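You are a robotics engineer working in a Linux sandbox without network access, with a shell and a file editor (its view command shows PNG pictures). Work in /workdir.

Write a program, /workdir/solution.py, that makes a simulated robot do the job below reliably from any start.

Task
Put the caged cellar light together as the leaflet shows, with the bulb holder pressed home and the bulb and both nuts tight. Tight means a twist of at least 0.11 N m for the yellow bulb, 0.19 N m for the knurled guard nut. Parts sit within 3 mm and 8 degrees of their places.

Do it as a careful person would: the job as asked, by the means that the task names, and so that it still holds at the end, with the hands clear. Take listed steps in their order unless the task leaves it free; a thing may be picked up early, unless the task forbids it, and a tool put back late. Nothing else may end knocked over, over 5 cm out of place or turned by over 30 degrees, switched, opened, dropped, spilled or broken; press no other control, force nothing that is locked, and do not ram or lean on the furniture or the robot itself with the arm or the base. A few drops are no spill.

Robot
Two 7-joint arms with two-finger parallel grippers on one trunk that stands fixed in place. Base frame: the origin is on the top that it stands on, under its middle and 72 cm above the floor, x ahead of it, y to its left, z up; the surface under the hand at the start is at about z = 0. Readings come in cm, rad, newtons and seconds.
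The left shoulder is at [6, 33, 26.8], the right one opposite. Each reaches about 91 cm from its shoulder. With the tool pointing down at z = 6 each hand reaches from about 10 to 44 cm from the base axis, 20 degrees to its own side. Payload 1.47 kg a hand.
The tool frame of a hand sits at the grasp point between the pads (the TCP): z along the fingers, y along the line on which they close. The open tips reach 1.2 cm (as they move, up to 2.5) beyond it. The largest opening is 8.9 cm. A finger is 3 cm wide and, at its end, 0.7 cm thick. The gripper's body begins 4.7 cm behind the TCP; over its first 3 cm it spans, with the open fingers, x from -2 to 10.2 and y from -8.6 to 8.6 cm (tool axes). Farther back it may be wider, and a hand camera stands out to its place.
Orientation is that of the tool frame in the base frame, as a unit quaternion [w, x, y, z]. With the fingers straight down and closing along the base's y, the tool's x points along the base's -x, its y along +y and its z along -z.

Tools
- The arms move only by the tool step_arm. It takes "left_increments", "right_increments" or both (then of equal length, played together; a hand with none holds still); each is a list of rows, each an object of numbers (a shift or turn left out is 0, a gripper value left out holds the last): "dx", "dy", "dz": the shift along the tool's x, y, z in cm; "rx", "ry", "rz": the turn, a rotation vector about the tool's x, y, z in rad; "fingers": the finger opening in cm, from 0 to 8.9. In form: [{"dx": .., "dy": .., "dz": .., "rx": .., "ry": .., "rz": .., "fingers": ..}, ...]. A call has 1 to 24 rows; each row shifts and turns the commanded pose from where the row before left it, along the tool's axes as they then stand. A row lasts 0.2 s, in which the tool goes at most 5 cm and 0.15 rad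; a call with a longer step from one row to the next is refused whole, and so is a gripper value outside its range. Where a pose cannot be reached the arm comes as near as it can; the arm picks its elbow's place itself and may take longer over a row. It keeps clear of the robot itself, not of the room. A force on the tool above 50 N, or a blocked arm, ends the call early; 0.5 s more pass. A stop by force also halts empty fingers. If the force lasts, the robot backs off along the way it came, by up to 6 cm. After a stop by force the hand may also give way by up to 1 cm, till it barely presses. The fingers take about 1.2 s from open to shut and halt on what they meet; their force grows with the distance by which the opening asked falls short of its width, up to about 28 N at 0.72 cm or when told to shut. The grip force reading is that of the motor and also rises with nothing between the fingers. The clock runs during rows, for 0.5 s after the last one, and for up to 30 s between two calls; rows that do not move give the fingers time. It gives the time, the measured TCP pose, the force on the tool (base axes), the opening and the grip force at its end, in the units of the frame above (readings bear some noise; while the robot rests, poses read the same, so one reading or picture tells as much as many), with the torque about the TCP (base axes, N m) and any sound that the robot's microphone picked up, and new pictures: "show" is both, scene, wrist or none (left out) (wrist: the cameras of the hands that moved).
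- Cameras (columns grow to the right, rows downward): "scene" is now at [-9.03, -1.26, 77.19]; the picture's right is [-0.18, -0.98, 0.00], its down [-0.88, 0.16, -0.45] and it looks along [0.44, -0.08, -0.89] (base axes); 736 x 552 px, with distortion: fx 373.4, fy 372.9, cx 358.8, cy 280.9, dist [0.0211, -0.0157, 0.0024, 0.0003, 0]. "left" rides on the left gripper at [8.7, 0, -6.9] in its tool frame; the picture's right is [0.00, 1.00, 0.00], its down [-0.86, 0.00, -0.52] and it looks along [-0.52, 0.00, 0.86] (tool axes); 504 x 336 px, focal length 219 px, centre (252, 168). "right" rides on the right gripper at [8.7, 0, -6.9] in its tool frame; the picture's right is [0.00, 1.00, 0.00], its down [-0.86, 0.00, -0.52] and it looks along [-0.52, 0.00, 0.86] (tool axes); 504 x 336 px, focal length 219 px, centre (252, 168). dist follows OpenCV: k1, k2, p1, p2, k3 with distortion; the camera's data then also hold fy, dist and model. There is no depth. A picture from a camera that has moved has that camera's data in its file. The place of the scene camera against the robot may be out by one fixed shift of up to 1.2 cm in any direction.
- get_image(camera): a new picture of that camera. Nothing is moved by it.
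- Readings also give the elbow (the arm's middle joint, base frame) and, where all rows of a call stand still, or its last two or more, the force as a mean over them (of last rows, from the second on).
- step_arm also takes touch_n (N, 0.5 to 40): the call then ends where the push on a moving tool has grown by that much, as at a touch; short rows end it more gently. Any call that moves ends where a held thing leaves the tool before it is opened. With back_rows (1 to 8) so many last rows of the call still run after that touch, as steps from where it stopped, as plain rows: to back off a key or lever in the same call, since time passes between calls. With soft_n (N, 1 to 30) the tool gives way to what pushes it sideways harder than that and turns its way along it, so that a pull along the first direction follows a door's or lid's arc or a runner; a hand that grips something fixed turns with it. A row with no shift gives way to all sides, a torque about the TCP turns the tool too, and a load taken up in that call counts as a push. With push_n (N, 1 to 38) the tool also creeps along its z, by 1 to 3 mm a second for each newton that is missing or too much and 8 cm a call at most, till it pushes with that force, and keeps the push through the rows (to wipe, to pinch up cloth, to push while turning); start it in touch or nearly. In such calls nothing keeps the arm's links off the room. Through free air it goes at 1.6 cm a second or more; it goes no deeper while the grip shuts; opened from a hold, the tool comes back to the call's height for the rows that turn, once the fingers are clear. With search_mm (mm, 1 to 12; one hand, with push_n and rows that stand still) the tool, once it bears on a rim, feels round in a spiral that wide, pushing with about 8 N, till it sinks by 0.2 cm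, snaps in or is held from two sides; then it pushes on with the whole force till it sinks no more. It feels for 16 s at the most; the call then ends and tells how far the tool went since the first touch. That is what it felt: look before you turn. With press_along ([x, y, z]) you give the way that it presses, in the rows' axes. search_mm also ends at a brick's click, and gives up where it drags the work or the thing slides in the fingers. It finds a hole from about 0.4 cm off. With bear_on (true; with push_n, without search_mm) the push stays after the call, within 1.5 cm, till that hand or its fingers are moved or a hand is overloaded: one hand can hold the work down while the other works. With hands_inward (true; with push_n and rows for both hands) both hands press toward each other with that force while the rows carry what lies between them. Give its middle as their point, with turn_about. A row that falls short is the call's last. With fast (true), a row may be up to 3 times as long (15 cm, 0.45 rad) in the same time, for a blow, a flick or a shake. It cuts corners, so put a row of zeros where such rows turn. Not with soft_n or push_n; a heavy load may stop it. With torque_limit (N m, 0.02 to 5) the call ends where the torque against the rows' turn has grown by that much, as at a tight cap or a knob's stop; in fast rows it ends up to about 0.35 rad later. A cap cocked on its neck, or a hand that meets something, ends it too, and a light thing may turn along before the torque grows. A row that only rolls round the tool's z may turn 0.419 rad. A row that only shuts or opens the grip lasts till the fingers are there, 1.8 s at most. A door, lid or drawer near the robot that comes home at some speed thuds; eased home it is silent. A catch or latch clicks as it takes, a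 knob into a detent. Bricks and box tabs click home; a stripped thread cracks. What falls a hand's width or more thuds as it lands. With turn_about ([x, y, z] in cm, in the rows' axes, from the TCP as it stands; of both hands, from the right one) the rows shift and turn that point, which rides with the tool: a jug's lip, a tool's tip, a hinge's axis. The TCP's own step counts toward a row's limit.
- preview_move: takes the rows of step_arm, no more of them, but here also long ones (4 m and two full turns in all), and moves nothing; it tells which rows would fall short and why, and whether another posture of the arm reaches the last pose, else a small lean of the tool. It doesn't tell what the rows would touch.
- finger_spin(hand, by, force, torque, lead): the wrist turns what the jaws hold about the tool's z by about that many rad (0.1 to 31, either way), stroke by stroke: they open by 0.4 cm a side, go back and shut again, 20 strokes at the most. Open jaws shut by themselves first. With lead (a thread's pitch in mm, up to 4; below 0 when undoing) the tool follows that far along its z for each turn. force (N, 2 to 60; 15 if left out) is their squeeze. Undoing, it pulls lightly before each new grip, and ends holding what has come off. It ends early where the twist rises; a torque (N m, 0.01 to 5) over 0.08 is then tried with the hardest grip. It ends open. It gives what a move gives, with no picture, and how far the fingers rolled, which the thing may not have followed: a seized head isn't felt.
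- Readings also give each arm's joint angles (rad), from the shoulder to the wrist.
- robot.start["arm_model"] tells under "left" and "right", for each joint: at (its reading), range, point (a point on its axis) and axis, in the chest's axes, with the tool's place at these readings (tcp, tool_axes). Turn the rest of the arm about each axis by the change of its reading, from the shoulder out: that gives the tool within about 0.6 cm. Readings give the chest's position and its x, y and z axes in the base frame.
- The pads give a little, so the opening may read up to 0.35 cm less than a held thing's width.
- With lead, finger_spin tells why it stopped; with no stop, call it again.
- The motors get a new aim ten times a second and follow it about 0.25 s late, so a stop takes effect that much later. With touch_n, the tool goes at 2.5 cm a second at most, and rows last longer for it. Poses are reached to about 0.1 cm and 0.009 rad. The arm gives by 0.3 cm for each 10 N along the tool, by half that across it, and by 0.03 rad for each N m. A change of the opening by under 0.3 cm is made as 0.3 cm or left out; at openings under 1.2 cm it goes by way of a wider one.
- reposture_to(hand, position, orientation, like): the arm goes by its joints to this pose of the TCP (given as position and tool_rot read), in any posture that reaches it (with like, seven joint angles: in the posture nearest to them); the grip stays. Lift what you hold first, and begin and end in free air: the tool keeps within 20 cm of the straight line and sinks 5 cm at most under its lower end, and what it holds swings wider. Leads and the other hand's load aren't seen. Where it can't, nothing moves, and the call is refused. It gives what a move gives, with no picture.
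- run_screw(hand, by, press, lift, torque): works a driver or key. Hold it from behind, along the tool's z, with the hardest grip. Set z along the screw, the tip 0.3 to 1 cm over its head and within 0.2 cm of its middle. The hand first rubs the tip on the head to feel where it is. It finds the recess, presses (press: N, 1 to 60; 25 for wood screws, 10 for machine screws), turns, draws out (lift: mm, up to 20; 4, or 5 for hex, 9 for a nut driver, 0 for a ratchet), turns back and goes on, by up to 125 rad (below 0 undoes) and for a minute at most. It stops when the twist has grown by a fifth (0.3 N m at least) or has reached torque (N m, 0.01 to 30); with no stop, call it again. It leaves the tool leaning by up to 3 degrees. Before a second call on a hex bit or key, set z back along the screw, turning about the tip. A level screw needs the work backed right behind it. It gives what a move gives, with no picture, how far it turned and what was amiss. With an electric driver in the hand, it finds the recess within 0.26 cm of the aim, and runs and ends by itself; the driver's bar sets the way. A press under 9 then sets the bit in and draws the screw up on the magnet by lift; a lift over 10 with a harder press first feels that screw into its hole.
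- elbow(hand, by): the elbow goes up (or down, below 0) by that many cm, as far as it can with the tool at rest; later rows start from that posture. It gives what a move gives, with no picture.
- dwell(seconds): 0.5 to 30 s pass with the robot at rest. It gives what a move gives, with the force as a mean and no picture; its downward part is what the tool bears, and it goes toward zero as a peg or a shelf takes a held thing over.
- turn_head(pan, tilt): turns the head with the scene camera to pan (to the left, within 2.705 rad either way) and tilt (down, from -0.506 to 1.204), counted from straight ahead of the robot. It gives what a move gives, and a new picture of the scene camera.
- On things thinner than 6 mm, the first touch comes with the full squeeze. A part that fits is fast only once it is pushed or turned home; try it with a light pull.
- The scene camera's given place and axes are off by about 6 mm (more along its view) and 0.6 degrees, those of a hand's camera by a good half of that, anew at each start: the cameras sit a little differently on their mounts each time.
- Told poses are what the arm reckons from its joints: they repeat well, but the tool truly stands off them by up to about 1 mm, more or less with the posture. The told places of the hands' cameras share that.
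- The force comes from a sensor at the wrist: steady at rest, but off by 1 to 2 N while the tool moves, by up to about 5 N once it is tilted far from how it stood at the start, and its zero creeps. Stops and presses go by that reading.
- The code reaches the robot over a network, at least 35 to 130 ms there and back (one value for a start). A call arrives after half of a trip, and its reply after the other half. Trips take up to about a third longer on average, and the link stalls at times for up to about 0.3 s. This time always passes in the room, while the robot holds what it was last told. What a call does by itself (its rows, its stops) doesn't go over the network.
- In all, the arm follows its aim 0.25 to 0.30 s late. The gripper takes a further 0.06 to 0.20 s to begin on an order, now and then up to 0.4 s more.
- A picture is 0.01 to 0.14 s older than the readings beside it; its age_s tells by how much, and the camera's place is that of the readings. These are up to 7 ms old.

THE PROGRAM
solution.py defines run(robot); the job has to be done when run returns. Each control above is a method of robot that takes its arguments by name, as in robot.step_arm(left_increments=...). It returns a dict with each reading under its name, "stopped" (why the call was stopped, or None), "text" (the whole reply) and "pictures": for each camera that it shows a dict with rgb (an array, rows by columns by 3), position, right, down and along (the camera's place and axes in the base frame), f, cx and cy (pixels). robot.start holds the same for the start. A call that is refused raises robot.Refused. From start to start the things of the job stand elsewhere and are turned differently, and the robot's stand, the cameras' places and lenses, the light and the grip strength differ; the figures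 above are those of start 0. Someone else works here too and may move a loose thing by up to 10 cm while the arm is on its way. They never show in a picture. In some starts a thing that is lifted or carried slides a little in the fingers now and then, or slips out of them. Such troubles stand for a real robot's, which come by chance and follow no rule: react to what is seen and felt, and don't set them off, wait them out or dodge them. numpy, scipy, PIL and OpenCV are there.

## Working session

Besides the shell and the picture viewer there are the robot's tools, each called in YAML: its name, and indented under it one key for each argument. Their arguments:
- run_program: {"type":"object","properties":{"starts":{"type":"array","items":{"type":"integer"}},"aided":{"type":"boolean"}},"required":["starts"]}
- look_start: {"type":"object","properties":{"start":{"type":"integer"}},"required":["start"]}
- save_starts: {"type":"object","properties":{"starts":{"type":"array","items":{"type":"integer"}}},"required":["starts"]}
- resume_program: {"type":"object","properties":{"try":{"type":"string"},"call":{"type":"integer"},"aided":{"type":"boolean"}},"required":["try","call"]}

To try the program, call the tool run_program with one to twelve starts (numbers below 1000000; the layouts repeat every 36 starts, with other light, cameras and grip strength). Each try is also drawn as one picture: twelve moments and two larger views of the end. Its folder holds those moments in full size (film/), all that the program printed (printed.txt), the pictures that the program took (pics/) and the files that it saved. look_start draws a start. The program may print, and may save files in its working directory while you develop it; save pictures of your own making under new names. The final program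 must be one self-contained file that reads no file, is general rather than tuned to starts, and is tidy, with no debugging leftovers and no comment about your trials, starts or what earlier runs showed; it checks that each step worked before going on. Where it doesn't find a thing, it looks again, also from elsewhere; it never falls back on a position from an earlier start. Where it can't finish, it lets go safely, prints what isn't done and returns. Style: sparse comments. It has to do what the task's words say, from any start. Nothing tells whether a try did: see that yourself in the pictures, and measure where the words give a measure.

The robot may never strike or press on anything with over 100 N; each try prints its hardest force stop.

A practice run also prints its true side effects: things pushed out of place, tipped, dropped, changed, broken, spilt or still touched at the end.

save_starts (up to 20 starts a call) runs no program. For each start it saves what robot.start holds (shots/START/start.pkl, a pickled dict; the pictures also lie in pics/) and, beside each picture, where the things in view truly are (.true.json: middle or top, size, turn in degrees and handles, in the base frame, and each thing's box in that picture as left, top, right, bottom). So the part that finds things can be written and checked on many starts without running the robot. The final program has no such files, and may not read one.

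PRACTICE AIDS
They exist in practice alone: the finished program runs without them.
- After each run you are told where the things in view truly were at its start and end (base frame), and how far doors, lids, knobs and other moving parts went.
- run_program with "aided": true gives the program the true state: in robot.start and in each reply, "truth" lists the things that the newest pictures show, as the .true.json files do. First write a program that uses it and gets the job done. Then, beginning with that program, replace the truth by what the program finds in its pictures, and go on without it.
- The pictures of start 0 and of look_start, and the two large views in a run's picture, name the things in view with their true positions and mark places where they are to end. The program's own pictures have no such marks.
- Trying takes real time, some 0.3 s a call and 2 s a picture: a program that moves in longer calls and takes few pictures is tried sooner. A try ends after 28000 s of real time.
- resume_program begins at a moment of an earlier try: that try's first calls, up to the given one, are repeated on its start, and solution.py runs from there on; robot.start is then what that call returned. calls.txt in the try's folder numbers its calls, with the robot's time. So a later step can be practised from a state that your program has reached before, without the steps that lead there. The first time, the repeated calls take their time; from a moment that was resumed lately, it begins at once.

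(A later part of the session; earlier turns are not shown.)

```bash
cd /workdir && ls && wc -l src/*.py dev/*.py
```

```text
base_dev.py
dev
lib_dev.py
mont.py
pics
runs
shots
solution.py
src
start0
tab.py
   325 src/a_geometry.py
   155 src/b_models.py
    91 src/c_kinematics.py
   248 src/d_vision.py
   332 src/e_arm.py
   136 src/f_search.py
   234 src/g_grasps.py
   166 src/h_rig.py
   307 src/i_job.py
     8 dev/build.py
    36 dev/data.py
   108 dev/dry.py
    27 dev/e1.py
    31 dev/e2.py
    19 dev/e3.py
    10 dev/e4.py
    27 dev/e5.py
    10 dev/ed.py
    35 dev/fit_base.py
    33 dev/fit_parts.py
   106 dev/fitlib.py
   132 dev/hooks.py
     6 dev/ov.py
     7 dev/r1.py
    13 dev/r2.py
    10 dev/r3.py
     7 dev/r4.py
    19 dev/r5.py
    22 dev/r6.py
    17 dev/r7.py
    18 dev/r8.py
     6 dev/r9.py
    18 dev/rect.py
    26 dev/replay.py
    22 dev/survey0.py
    20 dev/t_cal.py
    36 dev/t_col.py
    22 dev/t_face.py
    20 dev/t_find.py
     7 dev/t_hand.py
    19 dev/t_leaf.py
     5 dev/t_look.py
    26 dev/t_plan.py
    26 dev/t_ref.py
    12 dev/t_show.py
    14 dev/t_steps.py
    10 dev/t_tint.py
    17 dev/tri.py
    13 dev/undump.py
  3014 total
```

```bash
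cd /workdir && cat src/a_geometry.py src/b_models.py src/c_kinematics.py
```

```text
"""Assembles the caged cellar light: holder, collar, bulb, gasket, globe, guard and two nuts.

Lengths are in cm. Poses are 4x4 matrices in the base frame. Every part has its z along its
axis, pointing up as it stands in the finished light, and its origin in its lowest face.
"""
import contextlib
import functools
import itertools
import math

import cv2
import numpy as np
from scipy.spatial.transform import Rotation

X, Y, Z = LEVEL = np.eye(3)


def unit(v):
    v = np.asarray(v, float)
    return v / np.sqrt(np.einsum('...i,...i', v, v) + 1e-18)[..., None]


def norm(v):
    return float(np.linalg.norm(v))


def wrapped(a, period=2 * np.pi):
    return (a + period / 2) % period - period / 2


def heading(v):
    return float(np.degrees(np.arctan2(v[1], v[0])))


def rotvec(v):
    x, y, z = map(float, v)
    a = max(math.hypot(x, y, z), 1e-12)
    K = np.array([[0, -z, y], [z, 0, -x], [-y, x, 0]]) / a
    return LEVEL + math.sin(a) * K + (1 - math.cos(a)) * K @ K


def turn(axis, degrees):
    return rotvec(unit(axis) * np.radians(degrees))


def turn_between(A, B):
    """Rotation vector, in base axes, that takes the attitude of A to that of B."""
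    return Rotation.from_matrix(B[:3, :3] @ A[:3, :3].T).as_rotvec()


def angle(a, b):
    return float(np.degrees(np.arccos(np.clip(unit(a) @ unit(b), -1, 1))))


def swing(a, b):
    """Shortest rotation that takes direction a to direction b."""
    axis = np.cross(a, b)
    if norm(axis) < 1e-8:
        axis = np.cross(a, X if abs(unit(a)[0]) < 0.9 else Y)
    return turn(axis, angle(a, b))


def pose(p=(0, 0, 0), R=None):
    T = np.eye(4)
    T[:3, 3] = p
    if R is not None:
        T[:3, :3] = R
    return T


def poses(points, rotations):
    T = np.tile(np.eye(4), (len(points), 1, 1))
    T[:, :3, 3], T[:, :3, :3] = points, rotations
    return T


def inverse(T):
    return np.linalg.inv(T)


def apply(T, points):
    return np.asarray(points, float) @ T[:3, :3].T + T[:3, 3]


def local(T, points):
    points = np.asarray(points, float)
    return (T[:3, :3].T @ points.reshape(-1, 3).T - (T[:3, 3] @ T[:3, :3])[:, None]).T.reshape(points.shape)


def shifted(T, by):
    return pose(T[:3, 3] + by, T[:3, :3])


def nudged(T, step):
    """T after a small shift and turn in its own axes."""
    return T @ pose(step[:3], rotvec(step[3:]))


def between(A, B, s):
    return pose(A[:3, 3] + s * (B[:3, 3] - A[:3, 3]), rotvec(s * turn_between(A, B)) @ A[:3, :3])


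def circle(radius, z, at=(0, 0), count=None, span=(0, 360)):
    """Points and tangents of a level circle or arc."""
    count = count or int(np.clip(radius * 14 * (span[1] - span[0]) / 360, 8, 56))
    a = np.radians(span[0] + (np.arange(count) + 0.5) / count * (span[1] - span[0]))
    return (np.c_[at[0] + radius * np.cos(a), at[1] + radius * np.sin(a), np.full(count, float(z))],
            np.c_[-np.sin(a), np.cos(a), np.zeros(count)])


def line(a, b, count):
    a, b = np.array(a, float), np.array(b, float)
    s = (np.arange(count)[:, None] + 0.5) / count
    return a + s * (b - a), np.tile(unit(b - a), (count, 1))


def joined(curves):
    return tuple(np.concatenate(c) for c in zip(*curves))


def corners(low, high):
    return np.array(list(itertools.product(*zip(low, high))), float)


def chord(low, high, starts, ways):
    """From how far to how far each ray runs inside a box."""
    ways = np.where(np.abs(ways) < 1e-9, 1e-9, ways)
    a, b = (low - starts) / ways, (high - starts) / ways
    return functools.reduce(np.maximum, np.minimum(a, b).T), functools.reduce(np.minimum, np.maximum(a, b).T)


def box_distance(low, high, points):
    x, y, z = (np.abs(points[..., k] - (low[k] + high[k]) / 2) - (high[k] - low[k]) / 2 for k in range(3))
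    inside = np.minimum(np.maximum(np.maximum(x, y), z), 0)
    return np.sqrt(np.maximum(x, 0) ** 2 + np.maximum(y, 0) ** 2 + np.maximum(z, 0) ** 2) + inside


class Body:
    def hides(self, points, ways, lengths):
        """Which rays from these points pass through the body."""
        near, far = chord(self.low, self.high, points, ways)
        near, far = np.maximum(near, 0.15), np.minimum(far, lengths)
        hit = near < far
        if hit.any():
            along = near[hit, None] + (far - near)[hit, None] * np.linspace(0, 1, 28) ** 1.4
            hit[hit] = self.distance(points[hit, None] + along[..., None] * ways[hit, None]).min(1) < -0.04
        return hit


class Box(Body):
    def __init__(self, a, b, frame=np.eye(4)):
        self.first, self.last, self.frame = np.minimum(a, b), np.maximum(a, b), frame
        self.corners = apply(frame, corners(a, b))
        self.low, self.high = self.corners.min(0), self.corners.max(0)

    def distance(self, points):
        return box_distance(self.first, self.last, local(self.frame, points))

    def hides(self, points, ways, lengths):
        near, far = chord(self.first + 0.03, self.last - 0.03, local(self.frame, points), ways @ self.frame[:3, :3])
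        return np.maximum(near, 0) < np.minimum(far, lengths)

    def skin(self, spacing):
        counts = np.ceil((self.last - self.first) / spacing).astype(int)
        grid = np.array(list(itertools.product(*(np.linspace(0, 1, n + 1) for n in counts))))
        return apply(self.frame, self.first + grid[(grid % 1 == 0).any(1)] * (self.last - self.first))


class Outline:
    """Signed distance to a plane polygon, kept as a table."""
    CELL = 0.04

    def __init__(self, polygon):
        self.low = polygon.min(0) - 3
        size = ((polygon.max(0) + 3 - self.low) / self.CELL).astype(int) + 1
        mask = np.zeros(size[::-1], np.uint8)
        cv2.fillPoly(mask, [np.round((polygon - self.low) / self.CELL * 16).astype(np.int32)], 1, shift=4)
        outside, inside = (cv2.distanceTransform(m, cv2.DIST_L2, cv2.DIST_MASK_PRECISE) for m in (1 - mask, mask))
        self.table = (outside - np.maximum(inside - 1, 0)) * self.CELL

    def distance(self, u, v):
        u, v = (u - self.low[0]) / self.CELL, (v - self.low[1]) / self.CELL
        i, j = np.clip(u, 0, self.table.shape[1] - 1), np.clip(v, 0, self.table.shape[0] - 1)
        return self.table[(j + 0.5).astype(int), (i + 0.5).astype(int)] + np.hypot(u - i, v - j) * self.CELL


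class Plate(Body):
    def __init__(self, polygon, bottom, top):
        self.outline = Outline(polygon)
        self.low, self.high = np.r_[polygon.min(0), bottom], np.r_[polygon.max(0), top]

    def distance(self, points):
        across = self.outline.distance(points[..., 0], points[..., 1])
        along = np.maximum(self.low[2] - points[..., 2], points[..., 2] - self.high[2])
        return np.hypot(np.maximum(across, 0), np.maximum(along, 0)) + np.minimum(np.maximum(across, along), 0)


class Turned(Body):
    """A body of revolution. Its (radius, z) profile runs outward below and inward on top."""

    def __init__(self, profile, at=(0, 0), spacing=0.45):
        self.profile = p = np.array(profile, float)
        self.at, radius = np.array([*at, 0.0]), p[:, 0].max()
        self.low, self.high = self.at + (-radius, -radius, p[:, 1].min()), self.at + (radius, radius, p[:, 1].max())
        solid = p[0, 0] == 0
        self.outline = Outline(np.r_[p, p[::-1] * (-1, 1)] if solid else p)
        ends = p[1:] if solid else np.roll(p, -1, 0)
        sides = ends - p[:len(ends)]
        flanks = []
        for start, side in zip(p, sides):
            if side[1] > 1e-6:
                count = max(1, round(norm(side) / spacing))
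                flanks += [(*(start + side * (k + 0.5) / count), *unit(side)) for k in range(count)]
        self.flanks = np.array(flanks)
        self.rims = [circle(*p[k], at) for k in range(len(sides))
                     if p[k, 0] > 0 and angle(sides[k - 1], sides[k]) > 35]

    def distance(self, points):
        q = points - self.at
        return self.outline.distance(np.hypot(q[..., 0], q[..., 1]), q[..., 2])

    def limbs(self, eye):
        """Points and tangents where the flanks turn away from the eye."""
        e = eye - self.at
        r, z, dr, dz = np.tile(self.flanks, (2, 1)).T
        cosine = (r + dr / dz * (e[2] - z)) / max(np.hypot(e[0], e[1]), 1e-6)
        a = np.arctan2(e[1], e[0]) + np.repeat([1, -1], len(self.flanks)) * np.arccos(np.clip(cosine, -1, 1))
        c, s, real = np.cos(a), np.sin(a), np.abs(cosine) < 1
        points = np.c_[r * c, r * s, z]
        return (points + self.at)[real], unit(np.cross(np.c_[dz * c, dz * s, -dr], points - e))[real]


class Balls(Body):
    def __init__(self, centres, radii):
        self.centres, self.radii = centres, radii
        self.low, self.high = (centres - radii[:, None]).min(0), (centres + radii[:, None]).max(0)

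    def distance(self, points):
        squares = (points ** 2).sum(-1)[..., None] - 2 * points @ self.centres.T + (self.centres ** 2).sum(-1)
        return (np.sqrt(np.maximum(squares, 0)) - self.radii).min(-1)


class Wires:
    def __init__(self, curves, radius):
        (self.points, self.tangents), self.radius = joined(curves), radius

    def limbs(self, eye):
        side = self.radius * unit(np.cross(self.tangents, self.points - eye))
        return np.r_[self.points + side, self.points - side], np.tile(self.tangents, (2, 1))


class Shape:
    """Bodies that are seen, bodies that only take up room, and further edges and a colour to recognise it by."""

    def __init__(self, bodies=(), hull=(), curves=(), wires=(), clear=False, colour=None, paint=()):
        self.bodies, self.opaque, self.clear = [*bodies, *hull], bodies, clear
        self.low, self.high = np.min([b.low for b in self.bodies], 0), np.max([b.high for b in self.bodies], 0)
        self.middle, self.radius = (self.low + self.high) / 2, norm(self.high - self.low) / 2
        self.corners = corners(self.low, self.high)
        turned = [b for b in bodies if isinstance(b, Turned)]
        self.round = [*turned, *wires]
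        self.curves = [*curves, *(rim for b in turned for rim in b.rims)]
        self.colour, self.paint = colour, joined(paint)[0] if paint else None

    def distance(self, points):
        return np.minimum.reduce([b.distance(points) for b in self.bodies])

    def edges(self, eye):
        return joined([*self.curves, *(b.limbs(eye) for b in self.round)])

    def halo(self, eye):
        """Points that are seen just outside the outline."""
        ways = circle(1, 0, count=16)[0] @ swing(Z, eye - self.middle).T
        return self.skin[(self.skin @ ways.T).argmax(0)] + 0.7 * ways

    def skin(self):
        """Points on the outside."""
        points = []
        for body in self.bodies:
            if isinstance(body, Turned):
                rings = np.r_[body.profile, body.flanks[::3, :2]]
                points += [circle(r, z, body.at[:2], 12)[0] for r, z in rings if r > 0]
        return np.concatenate(points + [c[0] for c in self.curves])


class Thing:
    def __init__(self, shape, T=None):
        self.shape, self.T = shape, T

    @property
    def middle(self):
        return apply(self.T, self.shape.middle)

    @property
    def axis(self):
        return self.T[:3, 2]

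    def edges(self, eye):
        points, tangents = self.shape.edges(local(self.T, eye))
        return apply(self.T, points), tangents @ self.T[:3, :3].T

    def distance(self, points, within):
        """Distance of each point; beyond `within` only a lower bound."""
        p = local(self.T, points)
        d = box_distance(self.shape.low, self.shape.high, p)
        near = d < within
        if near.any():
            d[near] = self.shape.distance(p[near])
        return d

    def meets_cone(self, tip, way, spread):
        gap = self.middle - tip
        far = math.sqrt(gap @ gap)
        return far <= self.shape.radius or gap @ way > far * math.cos(min(spread + math.asin(self.shape.radius / far), 3.1))

    def hides(self, points, eye):
        points, eye = local(self.T, points), local(self.T, eye)
        ways, lengths = unit(eye - points), np.linalg.norm(eye - points, axis=1)
        near, far = chord(self.shape.low, self.shape.high, points, ways)
        hidden, through = np.zeros(len(points), bool), np.maximum(near, 0) < np.minimum(far, lengths)
        if through.any():
            for body in self.shape.opaque:
                hidden[through] |= body.hides(points[through], ways[through], lengths[through])
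        return hidden
from a_geometry import *  # build: drop


def rod(radius, bottom, top, at=(0, 0)):
    return Turned([(0, bottom), (radius, bottom), (radius, top), (0, top)], at)


def ring(inner, outer, height):
    return Turned([(inner, 0), (outer, 0), (outer, height), (inner, height)])


def dome(radius, z):
    return [(radius * np.cos(a), z + radius * np.sin(a)) for a in np.radians(np.arange(0, 90, 12))] + [(0, z + radius)]


def bands(*rings):
    return [circle(radius, z, count=10) for radius, z in rings]


def frame_lines(low, high, z):
    points = [(low[0], low[1], z), (high[0], low[1], z), (high[0], high[1], z), (low[0], high[1], z)]
    return [line(a, b, int(norm(np.subtract(a, b)) / 1.2)) for a, b in zip(points, points[1:] + points[:1])]


def diamond(big, small, bottom, top):
    """The plate of the base or the guard, and its upper edge."""
    a = np.degrees(np.arcsin((big - small) / STUD))
    edge = []
    for side, half in ((1, 0), (-1, 180)):
        edge += [circle(small, top, (0, side * STUD), 6, (half + a, half + 180 - a)),
                 circle(big, top, (0, 0), 8, (half - a, half + a))]
        for way in (1, -1):
            out = np.array([way * np.cos(np.radians(a)), side * np.sin(np.radians(a)), 0])
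            edge.append(line(big * out + (0, 0, top), small * out + (0, side * STUD, top), 10))
    polygon = cv2.convexHull(joined(edge)[0][:, :2].astype(np.float32))[:, 0].astype(float)
    return Plate(polygon, bottom, top), edge


def base_shape():
    plate, edge = diamond(4.8, 1.2, 1.2, 1.87)
    body = Turned([(0, 1.4), (4.3, 1.4), (4.3, 4.0), (4.1, 4.22), (2.47, 4.22), (2.47, 5.5), (0, 5.5)])
    post = [(0, 1.4), (0.7, 1.4), (0.7, 5.15), (0.3, 5.15), (0.3, 6.3), (0.15, 6.6), (0, 6.6)]
    posts = [Turned(post, (0, y)) for y in (STUD, -STUD)]
    holes = [circle(0.24, 5.5, (0, y)) for y in (PIN, -PIN)]
    return Shape([plate, body, *posts, Box((3, -1, 1.8), (6, 1, 3.8))], curves=edge + holes)


def board_shape():
    rack = (2.2, -27), (7.8, -12)
    rails = [Box((-8.8, y - 0.4, 1), (-1.2, y + 0.4, 2)) for y in (22.9, 26.7)]
    return Shape([Box((-10, -30, 0), (10, 30, BOARD_TOP)), Box((*rack[0], 1), (*rack[1], 3.2))], rails,
                 frame_lines((-10, -30), (10, 30), BOARD_TOP) + frame_lines(*rack, 3.2) + [circle(1.4, 3.2, (5, -23.5))],
                 colour=WOOD, paint=[line((x, -29, BOARD_TOP), (x, 29, BOARD_TOP), 12) for x in (-8, 8.5)])


def guard_shapes():
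    """The guard, as much of it as looks alike from all sides, and the rest."""
    plate, edge = diamond(4.1, 1.1, 0, 0.4)
    knob, mouth = rod(1.1, 11.4, 13), circle(3.13, 0.4, count=30)
    hoops, bars = [circle(3.55, z, count=24) for z in (4.0, 8.1)], []
    for a in (45, 135, 225, 315):
        bow = [turn(Z, a) @ (r, 0, z) for r, z in ((3.6, 0.5), (3.6, 9.3), (3.3, 10.5), (2.2, 11.45), (1.1, 11.5))]
        bars += [line(p, q, round(norm(q - p) / 0.9)) for p, q in zip(bow, bow[1:])]
    cage = Turned([(0, 0.1), (3.75, 0.1), (3.75, 9.4), (3.45, 10.6), (2.3, 11.6), (0, 11.6)])
    holes = [circle(0.37, 0.4, (0, y)) for y in (STUD, -STUD)]
    return (Shape([plate, knob], [cage], [*edge, mouth, *holes], [Wires(hoops + bars, 0.13)]),
            Shape([knob], [cage], [mouth], [Wires(hoops, 0.13)]), Shape([plate], [], edge, [Wires(bars, 0.13)]))


def holder_shapes():
    """The bulb holder, its body and its pins."""
    body = Turned([(0, 0), (2.15, 0), (2.15, 0.8), (1.8, 0.8), (1.8, 3), (1.35, 3), (1.35, 0.87), (0, 0.87)])
    pins = [rod(0.2, -1.1, 0.1, (0, y)) for y in (PIN, -PIN)]
    return Shape([body, *pins]), Shape([body]), Shape(pins)


def leaflet_shape():
    lean = pose((-9.7, 0, 0), turn(Y, np.degrees(np.arctan2(15.4, 26.5))))
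    sheet = Box((0, -21, 0), (0.5, 21, 30.65), lean)
    a, b, c, d = apply(lean, [(0, -21, 0), (0, 21, 0), (0, 21, 30.65), (0, -21, 30.65)])
    return Shape([sheet], [Box((0.5, -21, -6), (16, 21, 24), lean), Box((4, -21, 0), (9.7, 21, 25))],
                 [line(a, b, 30), line(b, c, 24), line(c, d, 30), line(d, a, 24)])


def finger_tip(width):
    """How far the fingers reach beyond the TCP."""
    return np.sqrt(5.5 ** 2 - (width / 2 - 0.89) ** 2) - 3.0


def pad_edges(width):
    far, near, end, root = -1.41, 1.52, finger_tip(width) - 0.265, finger_tip(width) - 4.015
    sides = [((far, root + 0.5), (far, end - 0.5)), ((near, root + 0.5), (near, end - 0.5)),
             ((-1, end), (1, end)), ((-0.8, root), (0.8, root))]
    return joined([line((a[0], y, a[1]), (b[0], y, b[1]), 6) for a, b in sides for y in (width / 2, -width / 2)])


@functools.lru_cache(None)
def hand_model(width):
    """The gripper's shape, points on it and the room that each point should keep."""
    half, tip = width / 2, finger_tip(width)
    pieces = [(Box((-2.1, -5.4, -7.7), (3.5, 5.4, -4.7)), 1.5, 0.5),
              (Box((-3.7, -4.6, -15), (3.7, 4.6, -8.2)), 2.0, 0.6),
              (Box((-5.6, -2, -12.3), (-3.2, 2, -8)), 1.5, 0.4),
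              (Box((7.5, -1.8, -10.3), (11, 1.8, -6.3)), 1.4, 0.8),
              (Box((3.5, -1.4, -13), (8, 1.4, -9)), 2.0, 0.6)]
    for side in (1, -1):
        pieces += [(Box((-1.5, side * half, tip - 0.7), (1.5, side * (half + 0.7), tip)), 0.75, 0.1),
                   (Box((-1.5, side * half, tip - 4.2), (1.5, side * (half + 1.4), tip - 0.9)), 1.0, 0.15),
                   (Box((-1.1, side * (half + 0.4), tip - 5.4), (1.1, side * (half + 2.6), tip - 4.2)), 1.2, 0.3),
                   (Box((-1.1, side * (half + 0.8), -9), (1.1, side * (half + 4.2), tip - 5.6)), 1.7, 0.3)]
    skins = [box.skin(spacing) for box, spacing, _ in pieces]
    boxes = [box for box, _, _ in pieces]
    return (Shape(boxes[:3] + boxes[5:], boxes[3:5]), np.concatenate(skins),
            np.concatenate([np.full(len(skin), room) for skin, (_, _, room) in zip(skins, pieces)]))


def hand(width):
    return hand_model(round(float(np.clip(width, 0, OPEN)), 1))


OPEN = 8.9
STUD = 7.2
PIN = 0.9
BOARD_TOP = 1.2

# Ranges of redness and of yellow-green tint against the table's grey, and how soft their limits are.
WOOD = (0.14, 0.42), (-0.14, 0.2), 0.06
COPPER = (0.42, 0.8), (-0.55, -0.08), 0.08
RED = (0.7, 9), (-9, -0.5), 0.2
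YELLOW = (-0.2, 0.5), (0.2, 9), 0.14
GLASS = (-0.1, 0.15), (0.035, 0.22), 0.04

BASE = base_shape()
BOARD = board_shape()
LEAFLET = leaflet_shape()
GUARD, *GUARD_PIECES = guard_shapes()
HOLDER, *HOLDER_PIECES = holder_shapes()
COLLAR = Shape([ring(1.84, 2.35, 1.6)], colour=COPPER, paint=bands((2.1, 0.4), (2.1, 1.2)))
BULB = Shape([Turned([(0, 0), (0.5, 0), (1.28, 0.4), (1.28, 2.2), (1.35, 3.2), (1.55, 3.9), (1.75, 4.6), (2.03, 5.3),
                      *dome(2.1, 6.2)])], curves=[circle(1.31, 2.15)],
             colour=YELLOW, paint=bands((0.8, 3.3), (1.2, 4.8), (1.4, 6.9)))
GASKET = Shape([ring(2.6, 3.4, 0.5)], colour=RED, paint=[circle(3.0, 0.25, count=20)])
GLOBE = Shape([Turned([(0, 0), (3.5, 0), (3.5, 0.6), (3.0, 0.6), *dome(3.0, 8.2)], spacing=0.6)], clear=True,
              colour=GLASS, paint=bands((2.1, 2), (2.1, 4.5), (2.1, 7), (1.8, 9.3)))
NUT = Shape([Turned([(0.3, 0), (0.75, 0), (0.75, 0.5), (1.2, 0.5), (1.2, 1.5), (0.3, 1.5)], spacing=0.3)],
            colour=YELLOW, paint=bands((0.8, 1.0), (0.45, 0.4)))

MAST = Shape([rod(5.7, 0, 7), Box((-8, -2.9, 0), (8, 2.9, 10.5)), Box((-16, -3.5, 0), (3.5, 3.5, 66))],
             [Box((-22, -12, 64), (4, 12, 95))])
TABLE = Shape(hull=[Box((-200, -200, -50), (200, 200, 0))])
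SURROUNDINGS = Shape(hull=[Box((42, -200, 0), (90, 200, 200)), Box((-10, 38, 0), (20, 120, 9.5)),
                           Box((20, 42, 0), (50, 120, 29))])
UNEXPLORED = Shape(hull=[Box((10, -200, 0), (200, 200, 16)), Box((50, -200, 0), (200, 200, 30))])
LOOSE_ROOM = Box((-26, -38, 0), (26, 38, 14.5))
LEAFLET_ROOM = Box((0, -45, -10), (30, 45, 31), pose((11, 0, 0), turn(Y, 30)))
from b_models import *  # build: drop


class Linkage:
    """Kinematics of one arm, for many postures at once."""
    RADII = np.array([6.3, 6.3, 6.5, 7.5, 6.0, 5.5, 5.5, 5.5, 6.8, 4.8, 4.8, 5.3])

    def __init__(self, model, chest):
        self.rest, self.range = np.array(model['at']), np.array(model['range'])
        self.points, self.axes = apply(chest, model['point']), unit(np.array(model['axis']) @ chest[:3, :3].T)
        u, _, v = np.linalg.svd(np.array(model['tool_axes']).T)
        self.tool = chest @ pose(model['tcp'], u @ v)
        self.cross = np.array([np.cross(np.eye(3), a) for a in self.axes])
        self.shoulder = self.points[1]
        self.column = Thing(Shape([rod(6.5, 0, self.shoulder[2] + 6)]), pose(self.shoulder * (1, 1, 0)))
        rng = np.random.default_rng(0)
        stock = rng.uniform((0, -1.3, -1.1, 0.3, -2.7, -1.3, 0), (0, 1.3, 1.1, 3.0, 2.7, 2.7, 0), (30000, 7))
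        T = self.chain(stock)[2]
        self.stock = stock[(T[:, 2, 2] < 0.3) & (T[:, 2, 3] > -3) & (T[:, 2, 3] < 50)]
        self.stock_bearings, self.stock_keys = self.keys(self.chain(self.stock)[2])

    def chain(self, q):
        """Joint points, joint axes and tool poses for postures q."""
        a = (np.atleast_2d(q) - self.rest)[..., None, None]
        turns = np.eye(3) + np.sin(a) * self.cross + (1 - np.cos(a)) * (self.cross @ self.cross)
        points, axes = np.empty((2, len(a), 7, 3))
        R, p = turns[:, 0], self.points[0]
        points[:, 0], axes[:, 0] = p, self.axes[0]
        for k in range(1, 7):
            p = p + R @ (self.points[k] - self.points[k - 1])
            points[:, k], axes[:, k] = p, R @ self.axes[k]
            R = R @ turns[:, k]
        return points, axes, poses(p + R @ (self.tool[:3, 3] - self.points[6]), R @ self.tool[:3, :3])

    def balls(self, q):
        """Centres of the spheres that cover the links, and the tool poses."""
        points, axes, T = self.chain(q)
        shoulder, top, elbow, wrist = points[:, 1], points[:, 2], points[:, 3], points[:, 5]
        forearm = axes[:, 4] * np.sum(axes[:, 4] * (wrist - elbow), 1, keepdims=True)
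        return np.stack([*(shoulder + s * (top - shoulder) for s in (0.3, 0.6, 0.85)), elbow,
                         *(wrist - s * forearm for s in (0.8, 0.6, 0.4, 0.2, 0)),
                         *(T[:, :3, 3] - back * T[:, :3, 2] for back in (26, 21.5, 17.5))], 1), T

    def keys(self, T):
        """The bearing of each pose from the shoulder, and what is left of the pose without it and the roll."""
        p, z = T[:, :3, 3] - 20 * T[:, :3, 2] - self.shoulder, T[:, :3, 2]
        bearing = np.arctan2(p[:, 1], p[:, 0])
        c, s = np.cos(bearing), np.sin(bearing)
        return bearing, np.c_[np.hypot(p[:, 0], p[:, 1]) / 20, p[:, 2] / 20,
                              c * z[:, 0] + s * z[:, 1], c * z[:, 1] - s * z[:, 0], z[:, 2]]

    def seeds(self, goals, count):
        """For each goal, postures that nearly reach it."""
        bearings, keys = self.keys(goals)
        gaps = (self.stock_keys ** 2).sum(1) - 2 * keys @ self.stock_keys.T
        nearest = np.argpartition(gaps, count, 1)[:, :count]
        q = self.stock[nearest]
        q[..., 0] = wrapped((bearings[:, None] - self.stock_bearings[nearest]) * self.axes[0, 2])
        q, goals = q.reshape(-1, 7), np.repeat(goals, count, 0)
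        _, axes, T = self.chain(q)
        now, wanted = T[:, :3, 0], goals[:, :3, 0]
        q[:, 6] = np.arctan2(np.sum(np.cross(now, wanted) * axes[:, 6], 1), np.sum(now * wanted, 1))
        return np.clip(q, *self.range.T).reshape(-1, count, 7)

    def solve(self, goals, seeds, rounds=20, margin=0.08):
        """Postures near the seeds that reach the goal poses, and which of them do."""
        q = np.array(np.atleast_2d(seeds), float)
        goals = np.broadcast_to(goals, (len(q), 4, 4))
        low, high = self.range[:, 0] + margin, self.range[:, 1] - margin
        done, live = np.zeros(len(q), bool), np.arange(len(q))
        while len(live) and rounds:
            rounds -= 1
            points, axes, T = self.chain(q[live])
            miss = np.c_[(goals[live, :3, 3] - T[:, :3, 3]) / 30,
                         Rotation.from_matrix(goals[live, :3, :3] @ T[:, :3, :3].transpose(0, 2, 1)).as_rotvec()]
            size = np.linalg.norm(miss, axis=1)
            far = size > 5e-4
            done[live[~far]] = True
            live, miss, size = live[far], miss[far], size[far]
            J = np.concatenate([np.cross(axes, T[:, None, :3, 3] - points) / 30, axes], 2)[far]
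            free = np.clip(np.minimum(q[live] - low, high - q[live]) / 0.4, 0.03, 1)[..., None]
            A = J.transpose(0, 2, 1) @ (J * free) + (1e-4 + 0.02 * size ** 2)[:, None, None] * np.eye(6)
            step = (J * free @ np.linalg.solve(A, miss[..., None]))[..., 0]
            step *= 0.7 / np.abs(step).max(1, keepdims=True, initial=0.7)
            q[live] = np.clip(q[live] + step, low, high)
        return q, done

    def strain(self, q):
        """How awkward the postures are: joints near their ends, the elbow low or swung out."""
        spare = np.minimum(q - self.range[:, 0], self.range[:, 1] - q)
        return 5 * (np.maximum(0.55 - spare, 0) ** 2).sum(-1) + 0.25 * q[:, 1] ** 2 + 0.15 * q[:, 2] ** 2
```

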